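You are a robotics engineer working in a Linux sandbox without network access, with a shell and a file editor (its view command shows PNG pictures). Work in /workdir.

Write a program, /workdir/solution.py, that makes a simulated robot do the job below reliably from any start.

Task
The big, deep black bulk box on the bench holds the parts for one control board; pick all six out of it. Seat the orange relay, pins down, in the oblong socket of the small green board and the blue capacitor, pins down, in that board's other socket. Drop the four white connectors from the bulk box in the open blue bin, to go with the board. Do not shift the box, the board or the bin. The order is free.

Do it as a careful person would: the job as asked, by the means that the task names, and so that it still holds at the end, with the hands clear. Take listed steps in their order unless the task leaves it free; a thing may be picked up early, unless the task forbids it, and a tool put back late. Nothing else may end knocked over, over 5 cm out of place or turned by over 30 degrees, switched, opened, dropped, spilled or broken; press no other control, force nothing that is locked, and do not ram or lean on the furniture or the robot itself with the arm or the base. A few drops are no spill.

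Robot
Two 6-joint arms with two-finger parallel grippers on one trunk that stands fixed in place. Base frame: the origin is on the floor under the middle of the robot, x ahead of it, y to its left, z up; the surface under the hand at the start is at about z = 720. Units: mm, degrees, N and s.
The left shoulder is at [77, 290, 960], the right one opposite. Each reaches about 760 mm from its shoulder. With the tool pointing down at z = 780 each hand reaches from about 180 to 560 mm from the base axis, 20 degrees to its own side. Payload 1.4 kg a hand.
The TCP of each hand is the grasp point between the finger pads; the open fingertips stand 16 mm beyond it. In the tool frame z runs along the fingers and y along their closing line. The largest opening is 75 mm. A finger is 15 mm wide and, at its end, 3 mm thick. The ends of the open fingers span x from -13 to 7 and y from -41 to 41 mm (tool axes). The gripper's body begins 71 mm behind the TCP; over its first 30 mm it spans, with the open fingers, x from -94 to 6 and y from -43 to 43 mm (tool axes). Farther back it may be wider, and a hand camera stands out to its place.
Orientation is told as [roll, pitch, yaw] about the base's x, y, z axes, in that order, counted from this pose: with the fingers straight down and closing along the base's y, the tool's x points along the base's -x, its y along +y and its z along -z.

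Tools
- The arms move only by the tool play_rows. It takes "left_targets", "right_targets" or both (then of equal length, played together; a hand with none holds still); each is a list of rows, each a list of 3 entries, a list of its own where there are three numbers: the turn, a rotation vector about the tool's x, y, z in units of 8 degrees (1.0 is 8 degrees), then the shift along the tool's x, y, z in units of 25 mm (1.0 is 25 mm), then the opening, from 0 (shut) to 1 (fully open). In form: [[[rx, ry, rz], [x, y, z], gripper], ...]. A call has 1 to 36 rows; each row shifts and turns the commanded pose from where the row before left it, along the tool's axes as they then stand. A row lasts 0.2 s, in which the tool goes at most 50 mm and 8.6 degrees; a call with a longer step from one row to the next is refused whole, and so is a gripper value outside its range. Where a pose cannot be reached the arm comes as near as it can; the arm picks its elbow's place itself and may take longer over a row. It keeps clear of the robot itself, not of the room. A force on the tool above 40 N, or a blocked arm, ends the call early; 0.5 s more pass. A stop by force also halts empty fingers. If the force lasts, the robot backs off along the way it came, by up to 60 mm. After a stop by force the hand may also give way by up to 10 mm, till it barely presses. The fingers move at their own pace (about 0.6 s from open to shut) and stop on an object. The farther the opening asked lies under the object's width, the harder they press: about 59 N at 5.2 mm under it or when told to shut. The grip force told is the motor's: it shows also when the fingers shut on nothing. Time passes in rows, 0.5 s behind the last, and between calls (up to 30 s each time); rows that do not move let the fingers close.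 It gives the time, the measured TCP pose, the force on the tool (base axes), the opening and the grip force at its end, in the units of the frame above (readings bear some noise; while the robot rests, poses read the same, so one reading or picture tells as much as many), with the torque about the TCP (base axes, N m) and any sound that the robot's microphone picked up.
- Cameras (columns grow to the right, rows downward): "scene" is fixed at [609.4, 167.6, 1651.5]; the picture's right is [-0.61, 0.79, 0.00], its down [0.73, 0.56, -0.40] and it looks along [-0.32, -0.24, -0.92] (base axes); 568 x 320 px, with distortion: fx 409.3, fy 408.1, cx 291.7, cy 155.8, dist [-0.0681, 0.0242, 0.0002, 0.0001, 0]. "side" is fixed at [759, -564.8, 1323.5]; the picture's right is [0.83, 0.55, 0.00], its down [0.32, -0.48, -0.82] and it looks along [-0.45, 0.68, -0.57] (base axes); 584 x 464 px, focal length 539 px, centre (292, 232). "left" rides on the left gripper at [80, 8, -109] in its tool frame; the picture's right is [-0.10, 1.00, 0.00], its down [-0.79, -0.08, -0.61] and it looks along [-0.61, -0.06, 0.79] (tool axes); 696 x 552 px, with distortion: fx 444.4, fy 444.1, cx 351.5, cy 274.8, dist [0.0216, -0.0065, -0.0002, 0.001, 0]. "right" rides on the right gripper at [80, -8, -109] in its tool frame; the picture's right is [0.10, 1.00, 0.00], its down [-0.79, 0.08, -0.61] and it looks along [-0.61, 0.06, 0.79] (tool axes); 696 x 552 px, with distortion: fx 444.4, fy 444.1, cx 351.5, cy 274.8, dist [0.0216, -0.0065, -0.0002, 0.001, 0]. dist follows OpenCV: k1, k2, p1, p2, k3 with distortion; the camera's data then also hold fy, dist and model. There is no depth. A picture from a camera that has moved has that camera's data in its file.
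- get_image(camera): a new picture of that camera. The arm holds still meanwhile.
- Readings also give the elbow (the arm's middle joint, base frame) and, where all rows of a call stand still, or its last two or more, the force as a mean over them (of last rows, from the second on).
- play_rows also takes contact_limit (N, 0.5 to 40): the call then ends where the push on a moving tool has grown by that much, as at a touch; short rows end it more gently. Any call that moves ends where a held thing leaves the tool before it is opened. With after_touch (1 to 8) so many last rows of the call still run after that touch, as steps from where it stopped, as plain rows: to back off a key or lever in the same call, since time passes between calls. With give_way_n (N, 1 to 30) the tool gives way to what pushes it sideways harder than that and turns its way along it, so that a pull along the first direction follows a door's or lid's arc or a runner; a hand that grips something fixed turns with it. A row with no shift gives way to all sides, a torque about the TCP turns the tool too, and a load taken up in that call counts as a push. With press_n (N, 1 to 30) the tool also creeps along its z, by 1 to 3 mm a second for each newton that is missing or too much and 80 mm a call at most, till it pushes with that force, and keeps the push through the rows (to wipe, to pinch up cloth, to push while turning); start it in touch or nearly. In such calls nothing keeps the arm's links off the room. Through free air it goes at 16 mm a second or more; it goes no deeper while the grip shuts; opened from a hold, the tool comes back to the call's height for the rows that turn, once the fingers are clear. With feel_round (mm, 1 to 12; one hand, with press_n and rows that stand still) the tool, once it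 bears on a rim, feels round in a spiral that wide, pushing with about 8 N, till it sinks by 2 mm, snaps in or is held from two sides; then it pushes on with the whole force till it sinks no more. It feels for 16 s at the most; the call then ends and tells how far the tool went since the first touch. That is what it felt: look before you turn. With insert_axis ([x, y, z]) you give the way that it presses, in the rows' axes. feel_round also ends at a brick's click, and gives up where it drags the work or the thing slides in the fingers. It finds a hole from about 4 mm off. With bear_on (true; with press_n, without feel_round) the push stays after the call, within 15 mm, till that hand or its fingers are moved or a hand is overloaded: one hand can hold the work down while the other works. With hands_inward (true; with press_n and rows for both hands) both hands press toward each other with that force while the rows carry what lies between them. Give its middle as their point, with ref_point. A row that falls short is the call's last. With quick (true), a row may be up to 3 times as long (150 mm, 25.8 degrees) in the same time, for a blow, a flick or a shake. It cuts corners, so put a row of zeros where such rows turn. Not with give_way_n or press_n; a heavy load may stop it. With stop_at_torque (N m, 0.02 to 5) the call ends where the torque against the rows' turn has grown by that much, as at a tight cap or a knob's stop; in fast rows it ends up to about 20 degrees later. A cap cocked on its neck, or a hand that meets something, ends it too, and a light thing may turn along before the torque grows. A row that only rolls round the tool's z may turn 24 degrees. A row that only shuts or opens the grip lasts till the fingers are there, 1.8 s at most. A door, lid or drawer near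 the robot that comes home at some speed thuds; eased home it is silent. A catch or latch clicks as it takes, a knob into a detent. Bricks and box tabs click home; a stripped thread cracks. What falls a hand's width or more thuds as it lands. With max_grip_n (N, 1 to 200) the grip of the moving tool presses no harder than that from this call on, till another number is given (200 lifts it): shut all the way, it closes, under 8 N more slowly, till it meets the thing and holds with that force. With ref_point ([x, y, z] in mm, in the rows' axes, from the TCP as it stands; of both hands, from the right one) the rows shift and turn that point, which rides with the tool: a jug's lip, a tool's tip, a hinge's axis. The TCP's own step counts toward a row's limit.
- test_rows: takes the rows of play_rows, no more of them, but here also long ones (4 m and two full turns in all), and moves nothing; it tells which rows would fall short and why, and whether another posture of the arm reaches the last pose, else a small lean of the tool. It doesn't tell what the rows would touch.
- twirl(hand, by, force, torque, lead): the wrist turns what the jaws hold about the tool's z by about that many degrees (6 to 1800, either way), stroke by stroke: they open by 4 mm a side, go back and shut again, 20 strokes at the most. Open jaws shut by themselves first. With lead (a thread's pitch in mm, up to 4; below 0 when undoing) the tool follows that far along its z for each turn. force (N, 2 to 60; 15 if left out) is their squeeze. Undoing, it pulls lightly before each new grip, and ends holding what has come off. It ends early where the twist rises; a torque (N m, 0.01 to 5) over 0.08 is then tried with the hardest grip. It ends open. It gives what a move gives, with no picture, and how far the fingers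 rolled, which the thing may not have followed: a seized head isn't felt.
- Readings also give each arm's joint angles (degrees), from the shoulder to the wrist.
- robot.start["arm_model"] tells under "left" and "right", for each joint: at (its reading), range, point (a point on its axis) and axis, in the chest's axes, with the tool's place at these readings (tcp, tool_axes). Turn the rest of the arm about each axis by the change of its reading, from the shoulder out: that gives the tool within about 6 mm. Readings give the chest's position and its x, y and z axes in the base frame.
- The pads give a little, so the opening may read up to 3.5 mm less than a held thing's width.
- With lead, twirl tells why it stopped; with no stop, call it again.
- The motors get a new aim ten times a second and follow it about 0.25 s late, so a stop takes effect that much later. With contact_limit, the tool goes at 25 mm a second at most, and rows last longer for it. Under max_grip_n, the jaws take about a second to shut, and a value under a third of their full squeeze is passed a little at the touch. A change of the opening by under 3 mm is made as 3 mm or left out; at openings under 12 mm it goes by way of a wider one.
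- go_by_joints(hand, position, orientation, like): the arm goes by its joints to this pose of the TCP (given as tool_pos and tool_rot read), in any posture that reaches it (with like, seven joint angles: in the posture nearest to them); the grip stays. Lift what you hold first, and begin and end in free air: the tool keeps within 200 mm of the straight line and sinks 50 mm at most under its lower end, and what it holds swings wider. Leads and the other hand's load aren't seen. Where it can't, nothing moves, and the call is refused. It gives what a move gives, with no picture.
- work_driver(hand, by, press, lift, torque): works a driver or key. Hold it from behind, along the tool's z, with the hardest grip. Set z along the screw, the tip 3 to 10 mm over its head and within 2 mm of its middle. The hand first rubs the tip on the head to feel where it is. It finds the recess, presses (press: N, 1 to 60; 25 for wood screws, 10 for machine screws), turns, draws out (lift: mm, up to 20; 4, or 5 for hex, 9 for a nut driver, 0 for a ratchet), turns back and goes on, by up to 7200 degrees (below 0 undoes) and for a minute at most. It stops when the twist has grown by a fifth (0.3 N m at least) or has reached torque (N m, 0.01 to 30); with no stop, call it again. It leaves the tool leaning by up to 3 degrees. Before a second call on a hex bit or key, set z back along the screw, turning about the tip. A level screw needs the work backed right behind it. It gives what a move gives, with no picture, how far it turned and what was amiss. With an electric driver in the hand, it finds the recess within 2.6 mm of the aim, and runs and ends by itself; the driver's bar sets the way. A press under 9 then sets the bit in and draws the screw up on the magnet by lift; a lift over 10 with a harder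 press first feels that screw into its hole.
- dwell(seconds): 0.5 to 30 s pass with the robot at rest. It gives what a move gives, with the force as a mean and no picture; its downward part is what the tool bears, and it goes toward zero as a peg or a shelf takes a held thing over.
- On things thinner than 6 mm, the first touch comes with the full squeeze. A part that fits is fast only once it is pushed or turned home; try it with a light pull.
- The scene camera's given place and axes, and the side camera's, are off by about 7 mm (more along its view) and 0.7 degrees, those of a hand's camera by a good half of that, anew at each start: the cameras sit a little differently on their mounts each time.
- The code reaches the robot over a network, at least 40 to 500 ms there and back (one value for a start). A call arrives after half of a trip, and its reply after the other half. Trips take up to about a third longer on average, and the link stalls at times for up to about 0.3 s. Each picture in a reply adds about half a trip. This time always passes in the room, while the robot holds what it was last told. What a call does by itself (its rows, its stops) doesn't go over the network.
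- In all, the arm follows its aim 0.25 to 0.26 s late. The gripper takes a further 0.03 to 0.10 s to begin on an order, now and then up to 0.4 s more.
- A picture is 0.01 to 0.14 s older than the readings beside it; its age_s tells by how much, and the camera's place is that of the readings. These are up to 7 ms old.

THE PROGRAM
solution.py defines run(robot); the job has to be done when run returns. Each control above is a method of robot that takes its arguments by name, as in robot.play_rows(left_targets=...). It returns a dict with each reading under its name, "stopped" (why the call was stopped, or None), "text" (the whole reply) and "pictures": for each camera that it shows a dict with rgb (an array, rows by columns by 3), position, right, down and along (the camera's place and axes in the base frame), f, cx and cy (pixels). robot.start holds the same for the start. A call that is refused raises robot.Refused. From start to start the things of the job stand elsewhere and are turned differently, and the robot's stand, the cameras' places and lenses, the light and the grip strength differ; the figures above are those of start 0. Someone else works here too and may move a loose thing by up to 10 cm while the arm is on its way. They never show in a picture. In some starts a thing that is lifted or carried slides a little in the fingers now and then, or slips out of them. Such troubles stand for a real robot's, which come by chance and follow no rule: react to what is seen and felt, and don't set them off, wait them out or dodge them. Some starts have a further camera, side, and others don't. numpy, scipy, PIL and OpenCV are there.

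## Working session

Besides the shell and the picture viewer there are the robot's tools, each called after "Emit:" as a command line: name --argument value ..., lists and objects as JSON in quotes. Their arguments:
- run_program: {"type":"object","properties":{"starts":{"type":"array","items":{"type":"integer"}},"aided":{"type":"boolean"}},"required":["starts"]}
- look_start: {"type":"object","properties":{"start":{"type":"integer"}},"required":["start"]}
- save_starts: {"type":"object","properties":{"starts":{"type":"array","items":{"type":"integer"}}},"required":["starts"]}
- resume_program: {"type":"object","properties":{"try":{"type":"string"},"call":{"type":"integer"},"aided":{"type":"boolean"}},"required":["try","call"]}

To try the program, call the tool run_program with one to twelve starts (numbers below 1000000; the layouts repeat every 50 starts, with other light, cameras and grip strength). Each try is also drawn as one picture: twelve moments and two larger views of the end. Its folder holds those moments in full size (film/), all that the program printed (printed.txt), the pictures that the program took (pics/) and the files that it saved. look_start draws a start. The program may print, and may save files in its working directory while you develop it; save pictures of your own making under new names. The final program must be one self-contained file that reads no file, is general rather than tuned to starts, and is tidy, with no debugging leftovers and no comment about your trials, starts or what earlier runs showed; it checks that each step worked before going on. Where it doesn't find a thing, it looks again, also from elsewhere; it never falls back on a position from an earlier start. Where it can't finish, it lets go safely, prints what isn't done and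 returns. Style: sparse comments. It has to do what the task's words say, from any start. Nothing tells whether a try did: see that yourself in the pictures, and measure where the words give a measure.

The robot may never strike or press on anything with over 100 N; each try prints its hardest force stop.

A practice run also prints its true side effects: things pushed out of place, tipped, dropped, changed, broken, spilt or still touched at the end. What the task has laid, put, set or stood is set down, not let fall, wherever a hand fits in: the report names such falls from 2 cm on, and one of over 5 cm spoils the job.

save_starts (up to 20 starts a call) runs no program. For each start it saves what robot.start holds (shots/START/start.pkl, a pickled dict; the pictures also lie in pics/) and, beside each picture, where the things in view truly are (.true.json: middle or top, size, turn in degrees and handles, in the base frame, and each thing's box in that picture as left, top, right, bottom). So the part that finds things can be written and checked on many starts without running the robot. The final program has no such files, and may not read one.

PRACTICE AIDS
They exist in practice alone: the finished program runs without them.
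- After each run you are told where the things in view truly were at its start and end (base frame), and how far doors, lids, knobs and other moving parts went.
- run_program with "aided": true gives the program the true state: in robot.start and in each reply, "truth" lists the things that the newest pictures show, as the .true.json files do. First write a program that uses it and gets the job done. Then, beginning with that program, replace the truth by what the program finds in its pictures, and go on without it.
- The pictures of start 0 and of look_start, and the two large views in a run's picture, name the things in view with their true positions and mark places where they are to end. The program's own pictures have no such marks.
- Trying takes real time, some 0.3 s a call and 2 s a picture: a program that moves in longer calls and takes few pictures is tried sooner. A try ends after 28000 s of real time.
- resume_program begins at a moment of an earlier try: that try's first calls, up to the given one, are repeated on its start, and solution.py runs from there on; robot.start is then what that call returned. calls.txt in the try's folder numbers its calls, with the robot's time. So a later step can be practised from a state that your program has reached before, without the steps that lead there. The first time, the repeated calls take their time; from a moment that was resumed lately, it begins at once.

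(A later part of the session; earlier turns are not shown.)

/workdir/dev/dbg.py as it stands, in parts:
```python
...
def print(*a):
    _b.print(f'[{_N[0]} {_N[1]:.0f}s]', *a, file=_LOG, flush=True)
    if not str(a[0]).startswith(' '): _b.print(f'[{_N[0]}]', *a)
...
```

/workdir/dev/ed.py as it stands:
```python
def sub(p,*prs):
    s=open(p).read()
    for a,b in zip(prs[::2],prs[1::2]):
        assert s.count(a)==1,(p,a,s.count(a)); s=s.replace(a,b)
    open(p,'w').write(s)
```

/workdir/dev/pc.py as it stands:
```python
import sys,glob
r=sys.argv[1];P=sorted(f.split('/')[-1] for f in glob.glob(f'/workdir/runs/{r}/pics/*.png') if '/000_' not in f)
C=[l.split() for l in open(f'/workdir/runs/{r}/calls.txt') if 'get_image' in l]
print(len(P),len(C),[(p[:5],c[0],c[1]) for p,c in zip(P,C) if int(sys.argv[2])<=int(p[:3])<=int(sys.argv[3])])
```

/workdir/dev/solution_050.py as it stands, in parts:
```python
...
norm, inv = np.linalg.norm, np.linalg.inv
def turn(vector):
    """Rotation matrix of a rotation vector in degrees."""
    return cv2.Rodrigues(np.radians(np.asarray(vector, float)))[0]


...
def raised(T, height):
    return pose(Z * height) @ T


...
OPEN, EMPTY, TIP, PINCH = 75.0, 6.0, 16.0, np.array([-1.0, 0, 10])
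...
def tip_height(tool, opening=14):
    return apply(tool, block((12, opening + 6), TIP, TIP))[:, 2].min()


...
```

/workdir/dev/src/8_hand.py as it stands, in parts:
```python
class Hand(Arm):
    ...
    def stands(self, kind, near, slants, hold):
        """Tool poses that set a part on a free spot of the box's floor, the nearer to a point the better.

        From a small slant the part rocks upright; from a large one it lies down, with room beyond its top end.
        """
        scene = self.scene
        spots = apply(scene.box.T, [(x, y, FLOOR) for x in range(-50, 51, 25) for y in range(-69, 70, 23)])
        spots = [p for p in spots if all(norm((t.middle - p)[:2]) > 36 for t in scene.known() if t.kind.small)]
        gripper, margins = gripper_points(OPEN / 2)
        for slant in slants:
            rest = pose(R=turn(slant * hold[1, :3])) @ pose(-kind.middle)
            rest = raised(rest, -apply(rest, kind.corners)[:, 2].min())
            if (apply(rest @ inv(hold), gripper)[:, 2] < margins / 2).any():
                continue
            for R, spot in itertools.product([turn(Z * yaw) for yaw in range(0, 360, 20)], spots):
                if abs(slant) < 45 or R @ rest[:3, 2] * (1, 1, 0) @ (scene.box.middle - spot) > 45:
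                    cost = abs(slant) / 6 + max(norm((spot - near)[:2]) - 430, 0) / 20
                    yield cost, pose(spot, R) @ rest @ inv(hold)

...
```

Emit:
resume_program --try "050_start624" --call 178 --aided true

```text
start 624: the program ran to its end; ended at 317 s after 2 calls; force stops 0; side effects: connector is still touched; picture: runs/052_start624/film.png
truly, at the start (base frame, mm): orange relay middle [360.0, 55.0, 736.0], turned -90.0 degrees; green board relay socket top [340.0, -219.0, 728.0], turned 159.0 degrees; blue capacitor middle [420.0, 55.0, 738.0], turned -90.0 degrees; green board capacitor socket top [284.0, -197.0, 728.0], turned 159.0 degrees; white connector middle [420.0, 150.0, 732.0], turned -70.0 degrees; blue parts bin middle [595.0, -40.0, 745.0], turned -90.0 degrees; white connector middle [425.0, 110.0, 732.0], turned -20.0 degrees; white connector middle [365.0, 150.0, 732.0], turned -90.0 degrees; white connector middle [360.0, 110.0, 732.0], turned -45.0 degrees; black bulk box middle [380.0, 110.0, 762.0], turned 0.0 degrees; green control board middle [312.0, -195.0, 727.0], turned 159.0 degrees; board brush middle [560.0, 130.0, 736.0], turned 0.0 degrees; parts scale tare button middle [554.0, 235.0, 739.0], slid to -0.0 (shut 0.0, open 2.0); sponge middle [580.0, -210.0, 736.0]; flux remover spray button middle [670.0, 135.0, 862.0], slid to -0.0 (shut 0.0, open 3.0); job card middle [400.0, 450.0, 720.0], turned -90.0 degrees
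truly, at the end (base frame, mm): orange relay middle [338.0, -219.0, 740.0], turned -21.0 degrees; green board relay socket top [339.0, -219.0, 728.0], turned 159.0 degrees; blue capacitor middle [284.0, -198.0, 742.0], turned 110.0 degrees; green board capacitor socket top [283.0, -197.0, 728.0], turned 159.0 degrees; white connector middle [424.0, 147.0, 750.0], turned -70.0 degrees; blue parts bin middle [595.0, -40.0, 745.0], turned -90.0 degrees; white connector middle [585.0, -25.0, 733.0], turned -156.0 degrees; white connector middle [586.0, -51.0, 733.0], turned -16.0 degrees; white connector middle [593.0, -110.0, 732.0], turned 85.0 degrees; black bulk box middle [380.0, 110.0, 762.0], turned 0.0 degrees; board brush middle [560.0, 130.0, 736.0], turned 0.0 degrees; parts scale tare button middle [554.0, 235.0, 739.0], slid to -0.0 (shut 0.0, open 2.0); flux remover can middle [670.0, 135.0, 785.0], turned -90.0 degrees; parts scale middle [640.0, 290.0, 729.0], turned -90.0 degrees; flux remover spray button middle [670.0, 135.0, 862.0], slid to -0.0 (shut 0.0, open 3.0); green control board middle [311.0, -195.0, 727.0], turned 159.0 degrees
truly, parts that move: parts scale tare button slides from 0 (shut) to 2 (open) mm: -0 at the start, -0 to -0 on the way, -0 at the end; flux remover spray button slides from 0 (shut) to 3 (open) mm: -0 at the start, -0 to -0 on the way, -0 at the end
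black bulk box [380.0, 110.0, 762.0] 0.0
[1.8, -0.7, -2.1] [422.3, 143.1, 759.9]
```

Emit:
resume_program --try "050_start624" --call 188 --aided true

```text
start 624: the program ran to its end; ended at 334 s after 2 calls; force stops 0; side effects: none; picture: runs/053_start624/film.png
truly, at the start (base frame, mm): orange relay middle [360.0, 55.0, 736.0], turned -90.0 degrees; green board relay socket top [340.0, -219.0, 728.0], turned 159.0 degrees; blue capacitor middle [420.0, 55.0, 738.0], turned -90.0 degrees; green board capacitor socket top [284.0, -197.0, 728.0], turned 159.0 degrees; white connector middle [420.0, 150.0, 732.0], turned -70.0 degrees; blue parts bin middle [595.0, -40.0, 745.0], turned -90.0 degrees; white connector middle [425.0, 110.0, 732.0], turned -20.0 degrees; white connector middle [365.0, 150.0, 732.0], turned -90.0 degrees; white connector middle [360.0, 110.0, 732.0], turned -45.0 degrees; black bulk box middle [380.0, 110.0, 762.0], turned 0.0 degrees; green control board middle [312.0, -195.0, 727.0], turned 159.0 degrees; board brush middle [560.0, 130.0, 736.0], turned 0.0 degrees; parts scale tare button middle [554.0, 235.0, 739.0], slid to -0.0 (shut 0.0, open 2.0); sponge middle [580.0, -210.0, 736.0]; flux remover spray button middle [670.0, 135.0, 862.0], slid to -0.0 (shut 0.0, open 3.0); job card middle [400.0, 450.0, 720.0], turned -90.0 degrees
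truly, at the end (base frame, mm): orange relay middle [338.0, -219.0, 740.0], turned -21.0 degrees; green board relay socket top [339.0, -219.0, 728.0], turned 159.0 degrees; blue capacitor middle [284.0, -198.0, 742.0], turned 110.0 degrees; green board capacitor socket top [283.0, -197.0, 728.0], turned 159.0 degrees; white connector middle [324.0, 37.0, 732.0], turned 1.0 degrees; blue parts bin middle [595.0, -40.0, 745.0], turned -90.0 degrees; white connector middle [585.0, -25.0, 733.0], turned -156.0 degrees; white connector middle [586.0, -51.0, 733.0], turned -16.0 degrees; white connector middle [593.0, -110.0, 732.0], turned 85.0 degrees; black bulk box middle [379.0, 106.0, 762.0], turned 0.0 degrees; green control board middle [311.0, -195.0, 727.0], turned 159.0 degrees; board brush middle [560.0, 130.0, 736.0], turned 0.0 degrees; parts scale tare button middle [554.0, 235.0, 739.0], slid to -0.0 (shut 0.0, open 2.0); blue wiping cloth middle [482.0, -592.0, 801.0], its own corners [[359.0, -466.0, 801.0], [355.0, -705.0, 802.0], [596.0, -712.0, 801.0], [601.0, -473.0, 801.0]], 100% lying open; flux remover can middle [670.0, 135.0, 785.0], turned -90.0 degrees; sponge middle [580.0, -210.0, 736.0]
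truly, parts that move: parts scale tare button slides from 0 (shut) to 2 (open) mm: -0 at the start, -0 to -0 on the way, -0 at the end; flux remover spray button slides from 0 (shut) to 3 (open) mm: -0 at the start, -0 to -0 on the way, -0 at the end
black bulk box [379.0, 106.0, 762.0] 0.0
[-0.3, 0.5, -2.5] [321.0, 30.0, 773.5]
```

Emit:
resume_program --try "050_start624" --call 185 --aided true

```text
start 624: the program ran to its end; ended at 330 s after 2 calls; force stops 0; side effects: connector is still touched; bulk box is still touched; picture: runs/054_start624/film.png
truly, at the start (base frame, mm): orange relay middle [360.0, 55.0, 736.0], turned -90.0 degrees; green board relay socket top [340.0, -219.0, 728.0], turned 159.0 degrees; blue capacitor middle [420.0, 55.0, 738.0], turned -90.0 degrees; green board capacitor socket top [284.0, -197.0, 728.0], turned 159.0 degrees; white connector middle [420.0, 150.0, 732.0], turned -70.0 degrees; blue parts bin middle [595.0, -40.0, 745.0], turned -90.0 degrees; white connector middle [425.0, 110.0, 732.0], turned -20.0 degrees; white connector middle [365.0, 150.0, 732.0], turned -90.0 degrees; white connector middle [360.0, 110.0, 732.0], turned -45.0 degrees; black bulk box middle [380.0, 110.0, 762.0], turned 0.0 degrees; green control board middle [312.0, -195.0, 727.0], turned 159.0 degrees; board brush middle [560.0, 130.0, 736.0], turned 0.0 degrees; parts scale tare button middle [554.0, 235.0, 739.0], slid to -0.0 (shut 0.0, open 2.0); sponge middle [580.0, -210.0, 736.0]; flux remover spray button middle [670.0, 135.0, 862.0], slid to -0.0 (shut 0.0, open 3.0); job card middle [400.0, 450.0, 720.0], turned -90.0 degrees
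truly, at the end (base frame, mm): orange relay middle [338.0, -219.0, 740.0], turned -21.0 degrees; green board relay socket top [339.0, -219.0, 728.0], turned 159.0 degrees; blue capacitor middle [284.0, -198.0, 742.0], turned 110.0 degrees; green board capacitor socket top [283.0, -197.0, 728.0], turned 159.0 degrees; white connector middle [325.0, 41.0, 732.0], turned 0.0 degrees; blue parts bin middle [595.0, -40.0, 745.0], turned -90.0 degrees; white connector middle [585.0, -25.0, 733.0], turned -156.0 degrees; white connector middle [586.0, -51.0, 733.0], turned -16.0 degrees; white connector middle [593.0, -110.0, 732.0], turned 85.0 degrees; black bulk box middle [380.0, 110.0, 762.0], turned 0.0 degrees; green control board middle [311.0, -195.0, 727.0], turned 159.0 degrees; board brush middle [560.0, 130.0, 736.0], turned 0.0 degrees; parts scale tare button middle [554.0, 235.0, 739.0], slid to -0.0 (shut 0.0, open 2.0); blue wiping cloth middle [482.0, -592.0, 801.0], its own corners [[359.0, -466.0, 801.0], [355.0, -705.0, 802.0], [596.0, -712.0, 801.0], [601.0, -473.0, 801.0]], 100% lying open; sponge middle [580.0, -210.0, 736.0]; flux remover can middle [670.0, 135.0, 785.0], turned -90.0 degrees
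truly, parts that move: parts scale tare button slides from 0 (shut) to 2 (open) mm: -0 at the start, -0 to -0 on the way, -0 at the end; flux remover spray button slides from 0 (shut) to 3 (open) mm: -0 at the start, -0 to -0 on the way, -0 at the end
black bulk box [380.0, 110.0, 762.0] 0.0
[-0.7, 0.6, 3.7] [317.6, 30.1, 743.3]
```

Emit:
resume_program --try "050_start624" --call 183 --aided true

```text
start 624: the program ran to its end; ended at 328 s after 2 calls; force stops 0; side effects: connector is still touched; picture: runs/055_start624/film.png
truly, at the start (base frame, mm): orange relay middle [360.0, 55.0, 736.0], turned -90.0 degrees; green board relay socket top [340.0, -219.0, 728.0], turned 159.0 degrees; blue capacitor middle [420.0, 55.0, 738.0], turned -90.0 degrees; green board capacitor socket top [284.0, -197.0, 728.0], turned 159.0 degrees; white connector middle [420.0, 150.0, 732.0], turned -70.0 degrees; blue parts bin middle [595.0, -40.0, 745.0], turned -90.0 degrees; white connector middle [425.0, 110.0, 732.0], turned -20.0 degrees; white connector middle [365.0, 150.0, 732.0], turned -90.0 degrees; white connector middle [360.0, 110.0, 732.0], turned -45.0 degrees; black bulk box middle [380.0, 110.0, 762.0], turned 0.0 degrees; green control board middle [312.0, -195.0, 727.0], turned 159.0 degrees; board brush middle [560.0, 130.0, 736.0], turned 0.0 degrees; parts scale tare button middle [554.0, 235.0, 739.0], slid to -0.0 (shut 0.0, open 2.0); sponge middle [580.0, -210.0, 736.0]; flux remover spray button middle [670.0, 135.0, 862.0], slid to -0.0 (shut 0.0, open 3.0); job card middle [400.0, 450.0, 720.0], turned -90.0 degrees
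truly, at the end (base frame, mm): orange relay middle [338.0, -219.0, 740.0], turned -21.0 degrees; green board relay socket top [339.0, -219.0, 728.0], turned 159.0 degrees; blue capacitor middle [284.0, -198.0, 742.0], turned 110.0 degrees; green board capacitor socket top [283.0, -197.0, 728.0], turned 159.0 degrees; white connector middle [325.0, 41.0, 755.0], turned 0.0 degrees; blue parts bin middle [595.0, -40.0, 745.0], turned -90.0 degrees; white connector middle [585.0, -25.0, 733.0], turned -156.0 degrees; white connector middle [586.0, -51.0, 733.0], turned -16.0 degrees; white connector middle [593.0, -110.0, 732.0], turned 85.0 degrees; black bulk box middle [380.0, 110.0, 762.0], turned 0.0 degrees; green control board middle [311.0, -195.0, 727.0], turned 159.0 degrees; board brush middle [560.0, 130.0, 736.0], turned 0.0 degrees; parts scale tare button middle [554.0, 235.0, 739.0], slid to -0.0 (shut 0.0, open 2.0); blue wiping cloth middle [482.0, -592.0, 801.0], its own corners [[359.0, -466.0, 801.0], [355.0, -705.0, 802.0], [596.0, -712.0, 801.0], [601.0, -473.0, 801.0]], 100% lying open; sponge middle [580.0, -210.0, 736.0]; flux remover can middle [670.0, 135.0, 785.0], turned -90.0 degrees
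truly, parts that move: parts scale tare button slides from 0 (shut) to 2 (open) mm: -0 at the start, -0 to -0 on the way, -0 at the end; flux remover spray button slides from 0 (shut) to 3 (open) mm: -0 at the start, -0 to -0 on the way, -0 at the end
black bulk box [380.0, 110.0, 762.0] 0.0
[-0.1, 0.3, 1.6] [317.6, 29.9, 766.5]
```

```bash
cd /workdir; ls runs/054_start624 runs/054_start624/pics runs/054_start624/film; python dev/pc.py 050_start624 205 220 2>&1 | tail -20
```

```text
runs/054_start624:
calls.txt
film
film.png
pics
printed.txt
solution.py

runs/054_start624/film:
00_316s.png
01_316s.png
02_316s.png
03_330s.png
04_330s.png
05_330s.png
06_330s.png
07_330s.png
08_330s.png
09_330s.png
10_330s.png
11_330s.png

runs/054_start624/pics:
223_left.json
223_left.png
224_scene.json
224_scene.png
225_side.json
225_side.png
86 86 [('206_l', '173', '308.6'), ('212_l', '178', '316.2'), ('215_l', '181', '323.2'), ('217_l', '183', '327.2'), ('220_l', '185', '329.5')]
```

View /workdir/runs/054_start624/film.png

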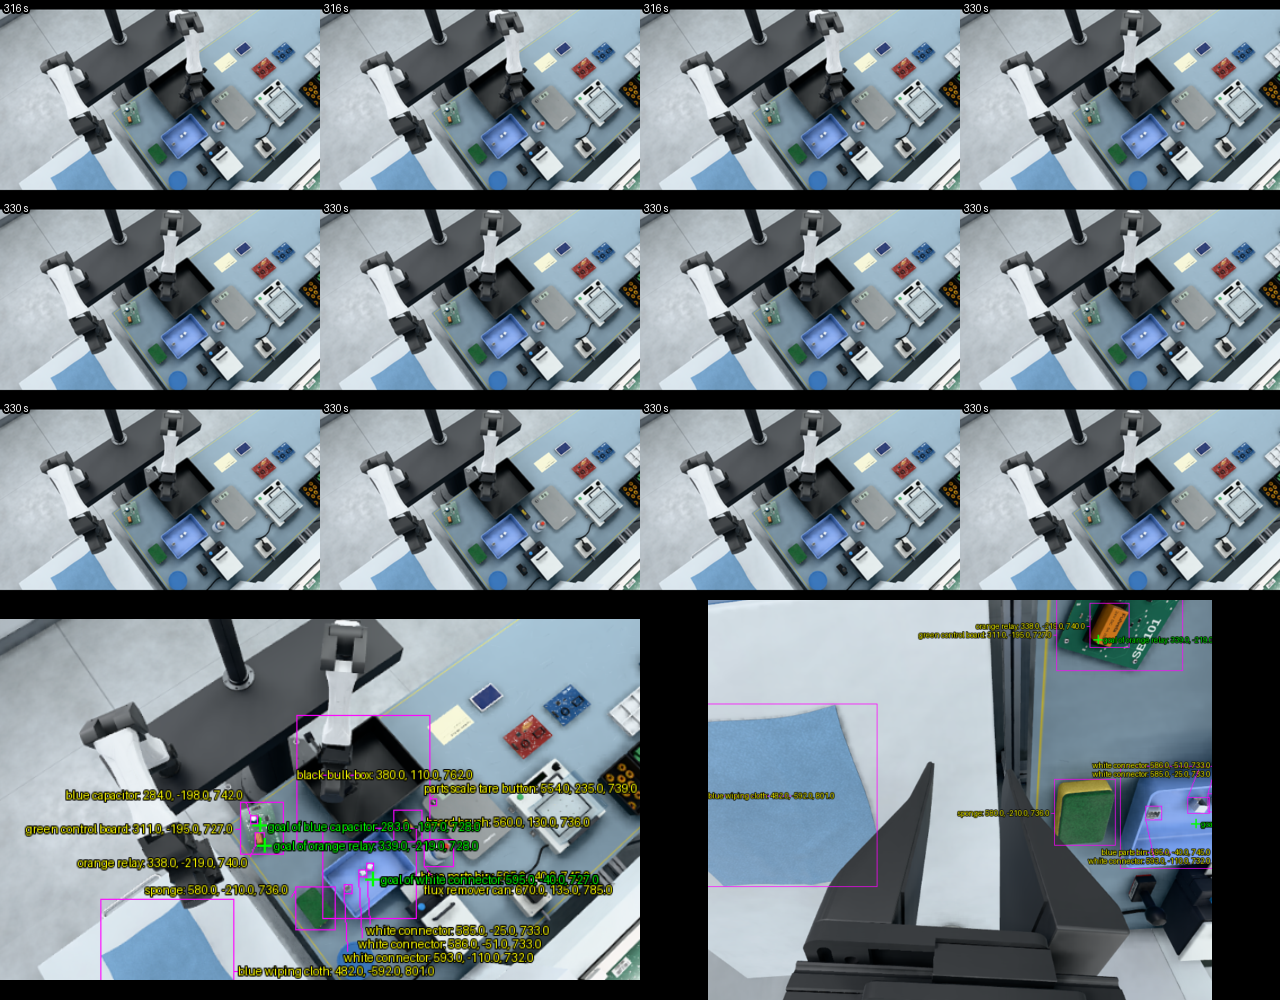

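```bash
cd /workdir; python - <<'E'
import cv2, numpy as np, glob
a=cv2.imread('runs/054_start624/pics/223_left.png'); b=cv2.imread('runs/054_start624/pics/225_side.png')
print(a.shape,b.shape)
g=lambda i:(255*(i/255.)**0.55).astype(np.uint8)
fs=sorted(glob.glob('runs/050_start624/pics/22[0-6]_left.png'));print(fs)
c=cv2.imread(fs[1])
H=552
r=lambda i:cv2.resize(i,(int(i.shape[1]*H/i.shape[0]),H))
cv2.imwrite('/tmp/a.png',np.hstack([r(g(a)),r(g(b)),r(g(c))]))
E
```

```text
(552, 696, 3) (464, 584, 3)
['runs/050_start624/pics/220_left.png', 'runs/050_start624/pics/223_left.png']
```

View /tmp/a.png

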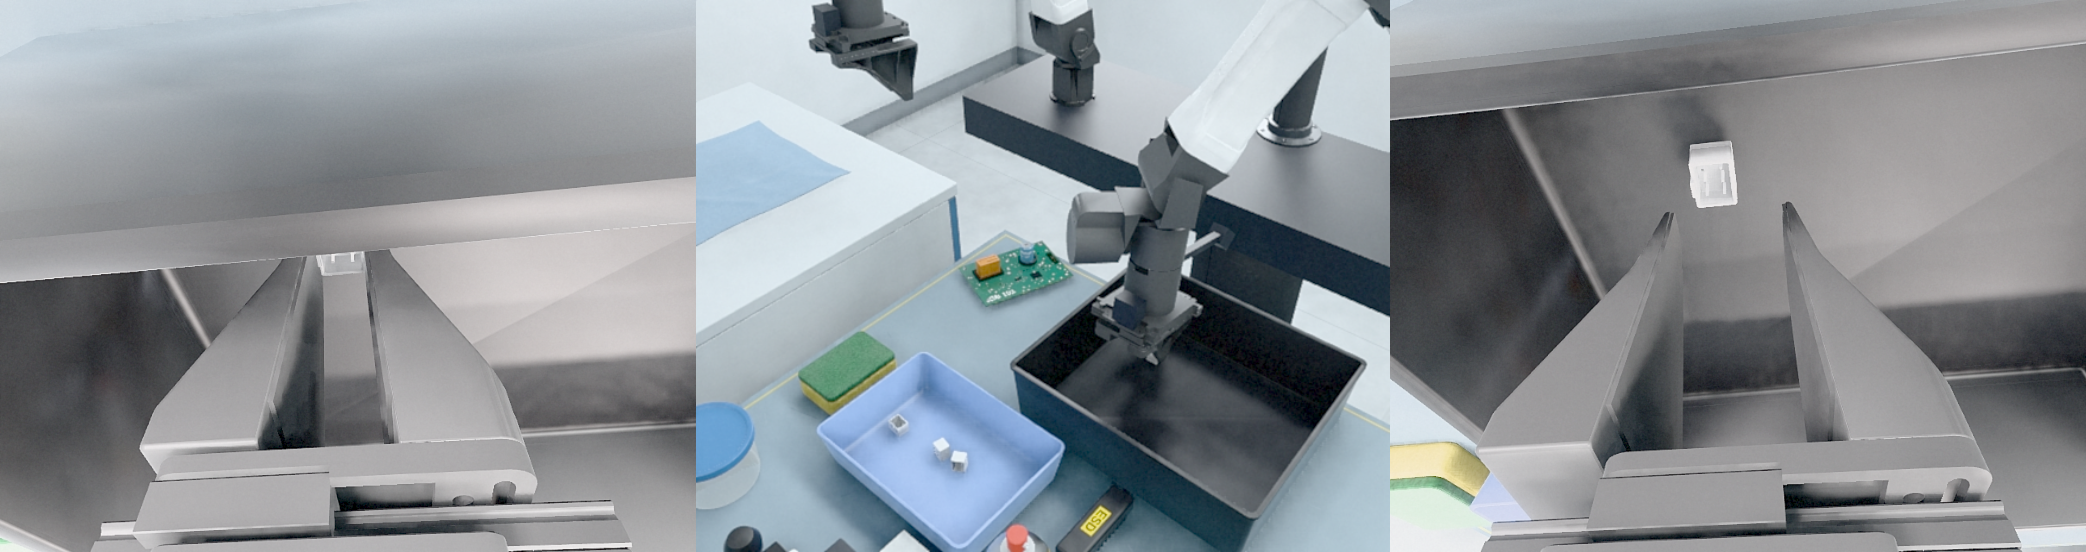

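Emit:
resume_program --try "050_start624" --call 186 --aided true

```text
start 624: the program ran to its end; ended at 332 s after 2 calls; force stops 0; side effects: bulk box is still touched; picture: runs/056_start624/film.png
truly, at the start (base frame, mm): orange relay middle [360.0, 55.0, 736.0], turned -90.0 degrees; green board relay socket top [340.0, -219.0, 728.0], turned 159.0 degrees; blue capacitor middle [420.0, 55.0, 738.0], turned -90.0 degrees; green board capacitor socket top [284.0, -197.0, 728.0], turned 159.0 degrees; white connector middle [420.0, 150.0, 732.0], turned -70.0 degrees; blue parts bin middle [595.0, -40.0, 745.0], turned -90.0 degrees; white connector middle [425.0, 110.0, 732.0], turned -20.0 degrees; white connector middle [365.0, 150.0, 732.0], turned -90.0 degrees; white connector middle [360.0, 110.0, 732.0], turned -45.0 degrees; black bulk box middle [380.0, 110.0, 762.0], turned 0.0 degrees; green control board middle [312.0, -195.0, 727.0], turned 159.0 degrees; board brush middle [560.0, 130.0, 736.0], turned 0.0 degrees; parts scale tare button middle [554.0, 235.0, 739.0], slid to -0.0 (shut 0.0, open 2.0); sponge middle [580.0, -210.0, 736.0]; flux remover spray button middle [670.0, 135.0, 862.0], slid to -0.0 (shut 0.0, open 3.0); job card middle [400.0, 450.0, 720.0], turned -90.0 degrees
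truly, at the end (base frame, mm): orange relay middle [338.0, -219.0, 740.0], turned -21.0 degrees; green board relay socket top [339.0, -219.0, 728.0], turned 159.0 degrees; blue capacitor middle [284.0, -198.0, 742.0], turned 110.0 degrees; green board capacitor socket top [283.0, -197.0, 728.0], turned 159.0 degrees; white connector middle [324.0, 37.0, 732.0], turned 1.0 degrees; blue parts bin middle [595.0, -40.0, 745.0], turned -90.0 degrees; white connector middle [585.0, -25.0, 733.0], turned -156.0 degrees; white connector middle [586.0, -51.0, 733.0], turned -16.0 degrees; white connector middle [593.0, -110.0, 732.0], turned 85.0 degrees; black bulk box middle [379.0, 106.0, 762.0], turned 0.0 degrees; green control board middle [311.0, -195.0, 727.0], turned 159.0 degrees; board brush middle [560.0, 130.0, 736.0], turned 0.0 degrees; parts scale tare button middle [554.0, 235.0, 739.0], slid to -0.0 (shut 0.0, open 2.0); blue wiping cloth middle [482.0, -592.0, 801.0], its own corners [[359.0, -466.0, 801.0], [355.0, -705.0, 802.0], [596.0, -712.0, 801.0], [601.0, -473.0, 801.0]], 100% lying open; sponge middle [580.0, -210.0, 736.0]; flux remover can middle [670.0, 135.0, 785.0], turned -90.0 degrees
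truly, parts that move: parts scale tare button slides from 0 (shut) to 2 (open) mm: -0 at the start, -0 to -0 on the way, -0 at the end; flux remover spray button slides from 0 (shut) to 3 (open) mm: -0 at the start, -0 to -0 on the way, -0 at the end
black bulk box [379.0, 106.0, 762.0] 0.0
[-0.7, 0.5, 3.9] [317.2, 33.3, 743.5]
```

```bash
cd /workdir/dev; python - <<'E'
from ed import sub
sub('src/8_hand.py','''                continue
            for R, spot in itertools.product([turn(Z * yaw)''','''                continue
            rest = raised(rest, max(5 - tip_height(rest @ inv(hold), OPEN / 2), 0))  # opening fingers must not drag the floor
            for R, spot in itertools.product([turn(Z * yaw)''')
E
bash build.sh; diff solution_050.py ../solution.py; awk 'length>126' ../solution.py
```

```text
1181a1182
>             rest = raised(rest, max(5 - tip_height(rest @ inv(hold), OPEN / 2), 0))  # opening fingers must not drag the floor
        places = [p for p in places if scene.contained(p) != anywhere and norm(p - camera[:3, 3]) < (430 if anywhere else 600)]
```

Emit:
run_program --starts '[624,635,400]'

```text
start 624: the program ran to its end; ended at 417 s after 231 calls; force stops 0; side effects: none; picture: runs/057_start624/film.png
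truly, at the start (base frame, mm): orange relay middle [360.0, 55.0, 736.0], turned -90.0 degrees; green board relay socket top [340.0, -219.0, 728.0], turned 159.0 degrees; blue capacitor middle [420.0, 55.0, 738.0], turned -90.0 degrees; green board capacitor socket top [284.0, -197.0, 728.0], turned 159.0 degrees; white connector middle [420.0, 150.0, 732.0], turned -70.0 degrees; blue parts bin middle [595.0, -40.0, 745.0], turned -90.0 degrees; white connector middle [425.0, 110.0, 732.0], turned -20.0 degrees; white connector middle [365.0, 150.0, 732.0], turned -90.0 degrees; white connector middle [360.0, 110.0, 732.0], turned -45.0 degrees; black bulk box middle [380.0, 110.0, 762.0], turned 0.0 degrees; green control board middle [312.0, -195.0, 727.0], turned 159.0 degrees; board brush middle [560.0, 130.0, 736.0], turned 0.0 degrees; parts scale tare button middle [554.0, 235.0, 739.0], slid to -0.0 (shut 0.0, open 2.0); sponge middle [580.0, -210.0, 736.0]; flux remover spray button middle [670.0, 135.0, 862.0], slid to -0.0 (shut 0.0, open 3.0); job card middle [400.0, 450.0, 720.0], turned -90.0 degrees
truly, at the end (base frame, mm): orange relay middle [340.0, -219.0, 740.0], turned -21.0 degrees; green board relay socket top [340.0, -219.0, 728.0], turned 159.0 degrees; blue capacitor middle [284.0, -197.0, 742.0], turned 104.0 degrees; green board capacitor socket top [284.0, -197.0, 728.0], turned 159.0 degrees; white connector middle [629.0, -49.0, 731.0], turned 137.0 degrees; blue parts bin middle [595.0, -40.0, 745.0], turned -90.0 degrees; white connector middle [604.0, -103.0, 732.0], turned -124.0 degrees; white connector middle [581.0, -76.0, 731.0], turned -92.0 degrees; white connector middle [569.0, -28.0, 732.0], turned -11.0 degrees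; job card middle [400.0, 450.0, 720.0], turned -90.0 degrees; green control board middle [312.0, -195.0, 727.0], turned 159.0 degrees; blue wiping cloth middle [482.0, -592.0, 801.0], its own corners [[359.0, -466.0, 801.0], [355.0, -705.0, 802.0], [596.0, -712.0, 801.0], [601.0, -473.0, 801.0]], 100% lying open; black bulk box middle [380.0, 110.0, 762.0], turned 0.0 degrees; parts scale tare button middle [554.0, 235.0, 739.0], slid to -0.0 (shut 0.0, open 2.0); blue ink pad middle [400.0, 600.0, 726.0], turned -90.0 degrees; sponge middle [580.0, -210.0, 736.0]
truly, parts that move: parts scale tare button slides from 0 (shut) to 2 (open) mm: -0 at the start, -0 to -0 on the way, -0 at the end; flux remover spray button slides from 0 (shut) to 3 (open) mm: -0 at the start, -0 to -0 on the way, -0 at the end; print button slides from 0 (shut) to 3 (open) mm: -0 at the start, -0 to -0 on the way, -0 at the end; label printer switch turns from 0 (shut) to 60 (open) degrees: 0 at the start, 0 to 0 on the way, 0 at the end; top cabinet drawer slides from 0 (shut) to 420 (open) mm: 0 at the start, 0 to 0 on the way, 0 at the end

start 635: the program ran to its end; ended at 355 s after 201 calls; force stops 0; side effects: none; picture: runs/057_start635/film.png
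truly, at the start (base frame, mm): orange relay middle [360.0, 55.0, 736.0], turned -90.0 degrees; green board relay socket top [378.0, -140.0, 728.0], turned -135.0 degrees; blue capacitor middle [420.0, 55.0, 738.0], turned -90.0 degrees; green board capacitor socket top [336.0, -182.0, 728.0], turned -135.0 degrees; white connector middle [420.0, 150.0, 732.0], turned -70.0 degrees; blue parts bin middle [595.0, -40.0, 745.0], turned -90.0 degrees; white connector middle [425.0, 110.0, 732.0], turned -20.0 degrees; white connector middle [365.0, 150.0, 732.0], turned -90.0 degrees; white connector middle [360.0, 110.0, 732.0], turned -45.0 degrees; black bulk box middle [380.0, 110.0, 762.0], turned 0.0 degrees; green control board middle [345.0, -156.0, 727.0], turned -135.0 degrees; board brush middle [560.0, 130.0, 736.0], turned 0.0 degrees; parts scale tare button middle [554.0, 235.0, 739.0], slid to -0.0 (shut 0.0, open 2.0); sponge middle [580.0, -210.0, 736.0]; flux remover spray button middle [670.0, 135.0, 862.0], slid to -0.0 (shut 0.0, open 3.0); job card middle [400.0, 450.0, 720.0], turned -90.0 degrees
truly, at the end (base frame, mm): orange relay middle [377.0, -140.0, 740.0], turned -133.0 degrees; green board relay socket top [378.0, -140.0, 728.0], turned -135.0 degrees; blue capacitor middle [335.0, -183.0, 742.0], turned 161.0 degrees; green board capacitor socket top [335.0, -183.0, 728.0], turned -135.0 degrees; white connector middle [577.0, 10.0, 732.0], turned -106.0 degrees; blue parts bin middle [595.0, -40.0, 745.0], turned -90.0 degrees; white connector middle [593.0, 7.0, 732.0], turned 164.0 degrees; white connector middle [602.0, -104.0, 731.0], turned 157.0 degrees; white connector middle [601.0, -60.0, 733.0], turned 83.0 degrees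; job card middle [400.0, 450.0, 720.0], turned -90.0 degrees; green control board middle [344.0, -157.0, 727.0], turned -135.0 degrees; blue wiping cloth middle [482.0, -592.0, 801.0], its own corners [[359.0, -466.0, 801.0], [355.0, -705.0, 802.0], [596.0, -712.0, 801.0], [601.0, -473.0, 801.0]], 100% lying open; black bulk box middle [380.0, 110.0, 762.0], turned 0.0 degrees; parts scale tare button middle [554.0, 235.0, 739.0], slid to -0.0 (shut 0.0, open 2.0); blue ink pad middle [400.0, 600.0, 726.0], turned -90.0 degrees; sponge middle [580.0, -210.0, 736.0]
truly, parts that move: parts scale tare button slides from 0 (shut) to 2 (open) mm: -0 at the start, -0 to -0 on the way, -0 at the end; flux remover spray button slides from 0 (shut) to 3 (open) mm: -0 at the start, -0 to -0 on the way, -0 at the end; print button slides from 0 (shut) to 3 (open) mm: -0 at the start, -0 to -0 on the way, -0 at the end; label printer switch turns from 0 (shut) to 60 (open) degrees: 0 at the start, 0 to 0 on the way, 0 at the end

start 400: the program ran to its end; ended at 403 s after 212 calls; force stops 0; side effects: none; picture: runs/057_start400/film.png
truly, at the start (base frame, mm): orange relay middle [360.0, 55.0, 736.0], turned -90.0 degrees; green board relay socket top [333.0, -103.0, 728.0], turned -129.0 degrees; blue capacitor middle [420.0, 55.0, 738.0], turned -90.0 degrees; green board capacitor socket top [296.0, -150.0, 728.0], turned -129.0 degrees; white connector middle [420.0, 150.0, 732.0], turned -70.0 degrees; blue parts bin middle [595.0, -40.0, 745.0], turned -90.0 degrees; white connector middle [425.0, 110.0, 732.0], turned -20.0 degrees; white connector middle [365.0, 150.0, 732.0], turned -90.0 degrees; white connector middle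 [360.0, 110.0, 732.0], turned -45.0 degrees; black bulk box middle [380.0, 110.0, 762.0], turned 0.0 degrees; green control board middle [302.0, -123.0, 727.0], turned -129.0 degrees; parts scale tare button middle [554.0, 235.0, 739.0], slid to -0.0 (shut 0.0, open 2.0); board brush middle [560.0, 130.0, 736.0], turned 0.0 degrees; job card middle [400.0, 450.0, 720.0], turned -90.0 degrees; flux remover spray button middle [670.0, 135.0, 862.0], slid to -0.0 (shut 0.0, open 3.0); parts scale middle [640.0, 290.0, 729.0], turned -90.0 degrees
truly, at the end (base frame, mm): orange relay middle [333.0, -103.0, 740.0], turned -129.0 degrees; green board relay socket top [333.0, -103.0, 728.0], turned -129.0 degrees; blue capacitor middle [295.0, -150.0, 742.0], turned 167.0 degrees; green board capacitor socket top [296.0, -150.0, 728.0], turned -129.0 degrees; white connector middle [618.0, 12.0, 732.0], turned 98.0 degrees; blue parts bin middle [595.0, -40.0, 745.0], turned -90.0 degrees; white connector middle [588.0, 5.0, 731.0], turned -170.0 degrees; white connector middle [579.0, -88.0, 733.0], turned -35.0 degrees; white connector middle [579.0, -65.0, 733.0], turned 87.0 degrees; job card middle [400.0, 450.0, 720.0], turned -90.0 degrees; blue wiping cloth middle [482.0, -592.0, 801.0], its own corners [[359.0, -466.0, 801.0], [355.0, -705.0, 802.0], [596.0, -712.0, 801.0], [601.0, -473.0, 801.0]], 100% lying open; black bulk box middle [381.0, 110.0, 762.0], turned 0.0 degrees; green control board middle [302.0, -123.0, 727.0], turned -129.0 degrees; parts scale tare button middle [554.0, 235.0, 739.0], slid to -0.0 (shut 0.0, open 2.0); blue ink pad middle [400.0, 600.0, 726.0], turned -90.0 degrees; sponge middle [580.0, -210.0, 736.0]
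truly, parts that move: parts scale tare button slides from 0 (shut) to 2 (open) mm: -0 at the start, -0 to -0 on the way, -0 at the end; flux remover spray button slides from 0 (shut) to 3 (open) mm: -0 at the start, -0 to -0 on the way, -0 at the end; print button slides from 0 (shut) to 3 (open) mm: -0 at the start, -0 to -0 on the way, -0 at the end; label printer switch turns from 0 (shut) to 60 (open) degrees: 0 at the start, 0 to 0 on the way, 0 at the end; top cabinet drawer slides from 0 (shut) to 420 (open) mm: 0 at the start, 0 to 0 on the way, 0 at the end
```

```bash
cd /workdir; cat dev/src/3_vis.py
```

```text
def sample(image, uv):
    uv = np.clip(uv, -9999, 9999).astype(np.float32)
    if uv.ndim == 3:
        return cv2.remap(image, uv, None, cv2.INTER_LINEAR)
    return cv2.remap(image, uv[None], None, cv2.INTER_LINEAR)[0]


def fill(image, uv, value):
    return cv2.fillConvexPoly(image, cv2.convexHull(np.clip(uv, -9999, 9999).round().astype(np.int32)), value)


def told_pose(picture):
    return pose(picture["position"], turn(turn_of(np.c_[picture["right"], picture["down"], picture["along"]])))


def colour_cast(picture):
    """The tint of the grey gripper at the foot of a hand camera's picture."""
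    rgb = np.asarray(picture["rgb"], np.float32)
    rows, columns = rgb.shape[:2]
    grey = rgb[int(0.78 * rows):, columns // 5:-columns // 5].reshape(-1, 3) + 4
    return np.median(grey / grey.mean(axis=1, keepdims=True), axis=0)


class View:
    """A hand camera's picture, undistorted and colour-balanced."""

    def __init__(self, picture, cast):
        f = picture["f"]
        self.K = np.array([[f, 0, picture["cx"]], [0, picture.get("fy", f), picture["cy"]], [0, 0, 1]])
        rgb = np.asarray(picture["rgb"], np.float32)
        rows, columns = rgb.shape[:2]
        lens = np.array(picture.get("dist", np.zeros(5)), float)
        maps = cv2.initUndistortRectifyMap(self.K, lens, None, self.K, (columns, rows), cv2.CV_32FC1)
        rgb = cv2.remap(rgb, *maps, cv2.INTER_CUBIC, borderMode=cv2.BORDER_REPLICATE).clip(0, 255)
        self.rgb = cv2.GaussianBlur(rgb / (1 + (cast - 1) * (1 - (rgb / 255) ** 3)), (0, 0), 0.6)
        self.free = np.pad(np.ones((rows - 8, columns - 8), np.float32), 4)
        self.masks = {kind: np.dstack([cv2.blur(np.float32(30 * likeness(self, kind)), (3, 3))] * 3) for kind in (BOX, BIN)}

    def project(self, points):
        return points[..., :2] / np.maximum(points[..., 2:], 1e-3) * np.diag(self.K)[:2] + self.K[:2, 2]

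    def mean(self, image, corners):
        """The mean of an image within the outline of some points (camera axes)."""
        weights = fill(0 * self.free, self.project(corners), 1) * self.free
        return np.sum(image * weights) / (weights.sum() + 1e-6)

    def mask_gripper(self, mount, width):
        sections = [[(x, y + width / 2, z) for x in xs for y in (0, thick)] for z, *xs, thick in FINGER_SECTIONS]
        pieces = [np.array(a + b) * [1, side, 1] for a, b in zip(sections, sections[1:]) for side in (-1, 1)]
        for corners in pieces + [block((60, 300), -70, -54, (-24, 0))]:
            fill(self.free, self.project(apply(inv(mount), corners)), 0)
        self.free = cv2.erode(self.free, np.ones((5, 5)))

    def sees(self, points, blocks=()):
        """Which points (camera axes) are in the picture and behind neither the gripper nor one of the blocks."""
        seen = sample(self.free, self.project(points)) > 0.99
        for into, half in blocks:
            rays = points[seen] @ into[:3, :3].T + 1e-9
            a, b = (-half - into[:3, 3]) / rays, (half - into[:3, 3]) / rays
            enter, leave = np.minimum(a, b).max(axis=1), np.maximum(a, b).min(axis=1)
            seen[seen] = (enter > leave) | (enter > 1) | (leave < 0)
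        return seen


def find_mount(views, mount):
    """The camera's true place on the tool, from the outlines of the open fingers."""
    tensor = 0
    for view in views:
        gx, gy = (cv2.Sobel(view.rgb, -1, *d, scale=1 / 8) for d in ((1, 0), (0, 1)))
        t = np.dstack([(gx * gx).sum(2), 2 * (gx * gy).sum(2), (gy * gy).sum(2)])
        tensor = tensor + t / (t[..., :1] + t[..., 2:] + 30) ** 0.7
    lines = [np.linspace(a, b, int(norm(np.subtract(a, b)) / 2) + 2) for e in FINGER_EDGES for a, b in zip(e, e[1:])]
    ends = np.concatenate([np.stack([line[:-1], line[1:]], 1) for line in lines]) + Y * OPEN / 2
    ends = apply(inv(mount), np.concatenate([ends, ends * [1, -1, 1]]))
    tx, ty = np.diff(views[0].project(ends), axis=1)[:, 0].T
    across = np.c_[ty * ty, -tx * ty, tx * tx] / (tx * tx + ty * ty)[:, None]
    shift = np.zeros(3)
    for span, step in ((16, 0.4), (1.5, 0.08)):
        lateral = np.arange(-span, span, step)
        grid = np.stack(np.meshgrid(np.arange(-span, span, 2.5 * step), lateral, lateral, indexing="ij")[::-1], -1)
        grid = shift + grid.reshape(len(grid), -1, 1, 3)
        scores = [(sample(tensor, views[0].project(ends.mean(axis=1) + g)) * across).sum(axis=(1, 2)) for g in grid]
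        shift = grid.reshape(-1, 3)[np.argmax(scores)]
    return mount @ pose(-shift)


def outline(view, T, kind):
    """Points along a thing's outlines: place on the thing, outward normal in the picture, colour weights."""
    found, eye = [np.zeros((0, 9))], inv(T)[:3, 3]
    shapes = [(corners, tint) for corners, tint in kind.shapes if np.ptp(corners[:, 2]) or eye[2] > corners[0, 2] + 25]
    shows_base = kind.base is not None and eye[2] < -0.15 * norm(eye)
    for shape, tint in shapes + ([(kind.base, np.negative(shapes[0][1]))] if shows_base else []):
        corners = shape[apply(T, shape)[:, 2] > 30]
        if len(corners) < 3:
            continue
        uv = view.project(apply(T, corners))
        ring = cv2.convexHull(uv.astype(np.float32), returnPoints=False).ravel()
        ring = np.append(ring, ring[0])
        step = np.diff(uv[ring], axis=0)
        length = norm(step, axis=1) + 1e-9
        way = np.append(0, np.cumsum(length))
        place = np.interp(np.arange(1, way[-1] - 0.1, max(2.5, way[-1] / 200)), way, np.arange(len(ring)))
        i, part = place.astype(int), (place % 1)[:, None]
        points = corners[ring[i]] * (1 - part) + corners[ring[i + 1]] * part
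        normals, shown = step[i, ::-1] * [1, -1] / length[i, None], slice(None)
        if shows_base:  # the black base stands out against the part's colour only
            upward = view.project(apply(T, Z)) - view.project(T[:3, 3])
            shown = normals @ upward > 0 if shape is kind.base else points[:, 2] > 5
        found.append(np.hstack([points, normals, np.tile(tint, (len(i), 1))])[shown])
    return np.split(np.concatenate(found), [3, 5], axis=1)


def edges(image, uv, normals, tints, reach):
    """Offset and strength of the best edge along each normal."""
    steps = np.arange(-reach - 1.5, reach + 1.6, 0.5)
    profile = sample(image, uv[:, None] + steps[:, None] * normals[:, None])
    fall, steps = (profile[:, :-4] + profile[:, 1:-3] - profile[:, 3:-1] - profile[:, 4:]) / 3, steps[3:-3]
    fall = (np.dstack([fall, norm(fall, axis=2)]) @ tints[:, :, None])[..., 0]
    a, b, c = fall[:, :-2], fall[:, 1:-1], fall[:, 2:]
    peak = b * (b > a) * (b >= c)
    k = np.arange(len(uv)), (peak * np.exp(-(steps / reach) ** 2 / 2)).argmax(axis=1)
    return steps[k[1]] + np.clip((c - a)[k] / (abs(2 * b - a - c)[k] + 1e-6), -1, 1) / 4, peak[k]


def wrong_end(view, kind, T, blocks):
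    """How much the end that faces the camera belies a part's pose, from 0 to 1: the base is black, the top is not."""
    middle = apply(T, kind.middle)
    facing = -T[:3, 2] @ middle / norm(middle)
    face = apply(T, kind.base * (0.6, 0.6, 0) + Z * (kind.size[2] if facing > 0 else 3))
    face = face[view.sees(face, blocks)]
    if len(face) < 3:
        return 0
    red, _, blue = np.median(sample(view.rgb, view.project(face)), axis=0)
    blackness = 22 - (max(red - blue, red / 2 - 75) if kind is RELAY else red)
    return np.clip(4 * abs(facing) - 0.6, 0, 1) * np.clip(np.sign(facing) * blackness / 11, 0, 1)


class Fit:
    """The pose T (camera axes) at which a kind's outlines lie on the picture's edges.

    quality: the share of the visible outline that has an edge; seen: the share that is visible.
    """

    def __init__(self, view, kind, guess, spread, reaches, blocks=()):
        self.T, self.quality, self.seen, self.surprise, self.doubt = guess, 0.0, 0.0, 0.0, 0.0
        prior, (image, grain) = inv(spread), (view.masks[kind], 3) if kind in view.masks else (view.rgb, 1)
        for reach in reaches:
            points, normals, tints = outline(view, self.T, kind)
            seen = view.sees(apply(self.T, points), blocks) if len(points) else []
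            if np.sum(seen) < 12:
                return
            points, normals, tints = points[seen], normals[seen], tints[seen]
            P = apply(self.T, points)
            offset, strength = edges(image, view.project(P), grain * normals, tints, reach)
            pull = np.c_[normals, -(normals * P[:, :2]).sum(1) / P[:, 2]] * view.K[0, 0] / P[:, 2:] @ self.T[:3, :3]
            J = np.c_[pull, np.radians(np.cross(points, pull))] / grain
            trust = np.clip(strength / 4 - 0.5, 0, 1)
            variance = (0.15 * reach) ** 2 * max(1, len(points) / (10 * len(kind.shapes)))
            step, moved = np.zeros(6), nudge_of(inv(guess) @ self.T)
            for scale in reach * np.array([1, 0.6, 0.4, 0.25]):
                weight = trust / (1 + ((offset - J @ step) / scale) ** 2) / variance
                self.info = J.T @ (J * weight[:, None])
                step = np.linalg.solve(self.info + prior, J.T @ (weight * offset) - prior @ moved)
            self.T = self.T @ nudge(step)
        self.moved = moved + step
        self.surprise = self.moved @ prior @ self.moved
        self.quality = np.average(trust / (1 + (offset - J @ step) ** 4), weights=tints[:, :3].any(axis=1) + 0.2)
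        self.seen = seen.mean()
        if kind.base is not None:
            self.doubt = wrong_end(view, kind, self.T, blocks)

    @property
    def merit(self):
        return self.quality - 0.004 * self.surprise

    @property
    def support(self):
        return self.merit * np.sqrt(self.seen)


def bench_grid(step, z):
    return np.stack(np.meshgrid(np.arange(120, 860, step), np.arange(-480, 480, step), [z]), -1)[:, :, 0]


def likeness(view, kind):
    """How much each pixel has a thing's colour, from 0 to about 1."""
    hue, saturation, value = cv2.split(cv2.cvtColor(view.rgb, cv2.COLOR_RGB2HSV))
    if kind is BOX:
        dark = np.clip(2 - 3 * value / np.percentile(value[view.free > 0], 85), 0, 1)
        neutral = np.clip(1.8 - abs(cv2.blur(view.rgb[..., 2] - view.rgb[..., 0], (3, 3))) / 11, 0, 2)
        return cv2.morphologyEx(dark * neutral, cv2.MORPH_OPEN, np.ones((9, 9)))
    if kind is CONNECTOR:
        return np.clip(view.rgb.min(axis=2) / 120 * (1 - 1.5 * saturation), 0, 2)
    tone, pale, full = {RELAY: (27, 0.2, 0.44), CAPACITOR: (203, 0.15, 0.53), BIN: (231, 0.1, 0.18)}[kind]
    return (np.clip((22 - abs(hue - tone)) / 8, 0, 1) * np.clip((saturation - pale) / (full - pale), 0, 1)
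            * np.clip(value / 30 - 1.3, 0, 1))


def guess_board(view, camera, bench):
    """The pose on the bench at which the board's outlines gather most edges."""
    grid, flux, best = bench_grid(2, bench), {}, []
    points = apply(inv(camera), grid + Z * BOARD_TOP)
    plan, seen = sample(view.rgb, view.project(points)), ndimage.binary_erosion(view.sees(points), iterations=2)
    for tint, grain in ((GREEN, 3), (DARK, 6)):
        gy, gx = np.gradient(cv2.GaussianBlur(plan @ np.float32(tint[:3]), (0, 0), 1))
        gain = seen / (np.hypot(gx, gy) + grain)
        flux[tint] = -np.gradient(gx * gain, axis=1) - np.gradient(gy * gain, axis=0)
    for yaw in range(0, 360, 4):
        R, stencils = turn(Z * yaw), {tint: np.zeros((85, 85), np.float32) for tint in flux}
        for corners, tint in BOARD.shapes:
            fill(stencils[tint], (corners @ R.T)[:, :2] / 2 + 42, 1)
        score = sum(cv2.filter2D(flux[tint], -1, stencils[tint], borderType=cv2.BORDER_CONSTANT) for tint in flux)
        best.append((score.max(), pose(grid.reshape(-1, 3)[score.argmax()], R)))
    return max(best, key=lambda b: b[0])[1]


def guess_container(view, camera, kind, bench, blocks):
    """Two poses, a quarter turn apart, at which the box's or the bin's silhouette covers most of its colour."""
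    coarse = cv2.blur(2 * likeness(view, kind).clip(0, 1) - 1, (5, 5))[::4, ::4]
    rays = np.dstack([*4 * np.indices(coarse.shape)[::-1], np.ones(coarse.shape)]) @ inv(view.K).T
    lengths = (camera[2, 3] - bench - kind.middle[2]) / np.maximum(-rays @ camera[2, :3], 0.1)
    grid, coarse = bench_grid(8, bench), coarse * view.sees(rays * lengths[..., None], blocks)
    plan = sample(coarse.clip(0), view.project(apply(inv(camera), grid + kind.middle)) / 4)
    best = pose(grid.reshape(-1, 3)[cv2.GaussianBlur(plan, (0, 0), 6).argmax()])

    def covered(T):
        return np.sum(coarse * fill(0 * coarse, view.project(apply(inv(camera) @ T, kind.shapes[0][0])) / 4, 1))

    def improved(T, step, angle):
        moves = itertools.product(range(-4, 5), repeat=3)
        return max((pose((i * step, j * step, 0)) @ T @ pose(R=turn(Z * k * angle)) for i, j, k in moves), key=covered)

    best = improved(best, 30, 11)
    return [improved(improved(best @ pose(R=turn(Z * yaw)), 8, 3), 2, 0.8) for yaw in (0, 90)]


def guess_small(view, camera, kind, z, blocks):
    """Places at height z with a patch of a part's colour and size, the clearest first."""
    grid = bench_grid(2, z)
    points = apply(inv(camera), grid)
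    seen = np.float32(view.sees(points, blocks))
    plan = sample(likeness(view, kind), view.project(points)) * seen
    near, around = (cv2.GaussianBlur(plan, (0, 0), s) / (cv2.GaussianBlur(seen, (0, 0), s) + 0.05) for s in (3.5, 9))
    score = (near - around) * seen
    peaks = (score == ndimage.maximum_filter(score, 9)) & (score > 0.1)
    return grid[peaks][np.argsort(-score[peaks])]


def resting_turns(kind):
    """The orientations in which a part can rest on a level surface, as far as they look different."""
    rolls = {RELAY: (90 * X, 90 * Y, 180 * X), CAPACITOR: (90 * X, 180 * X), CONNECTOR: (90 * X, 90 * Y)}
    for roll in (0 * X, *rolls[kind]):
        span = 360 if norm(roll) == 90 and kind is not CONNECTOR else 1 if kind is CAPACITOR else 180
        yield from (turn(Z * yaw) @ turn(roll) for yaw in range(0, span, 20))
```

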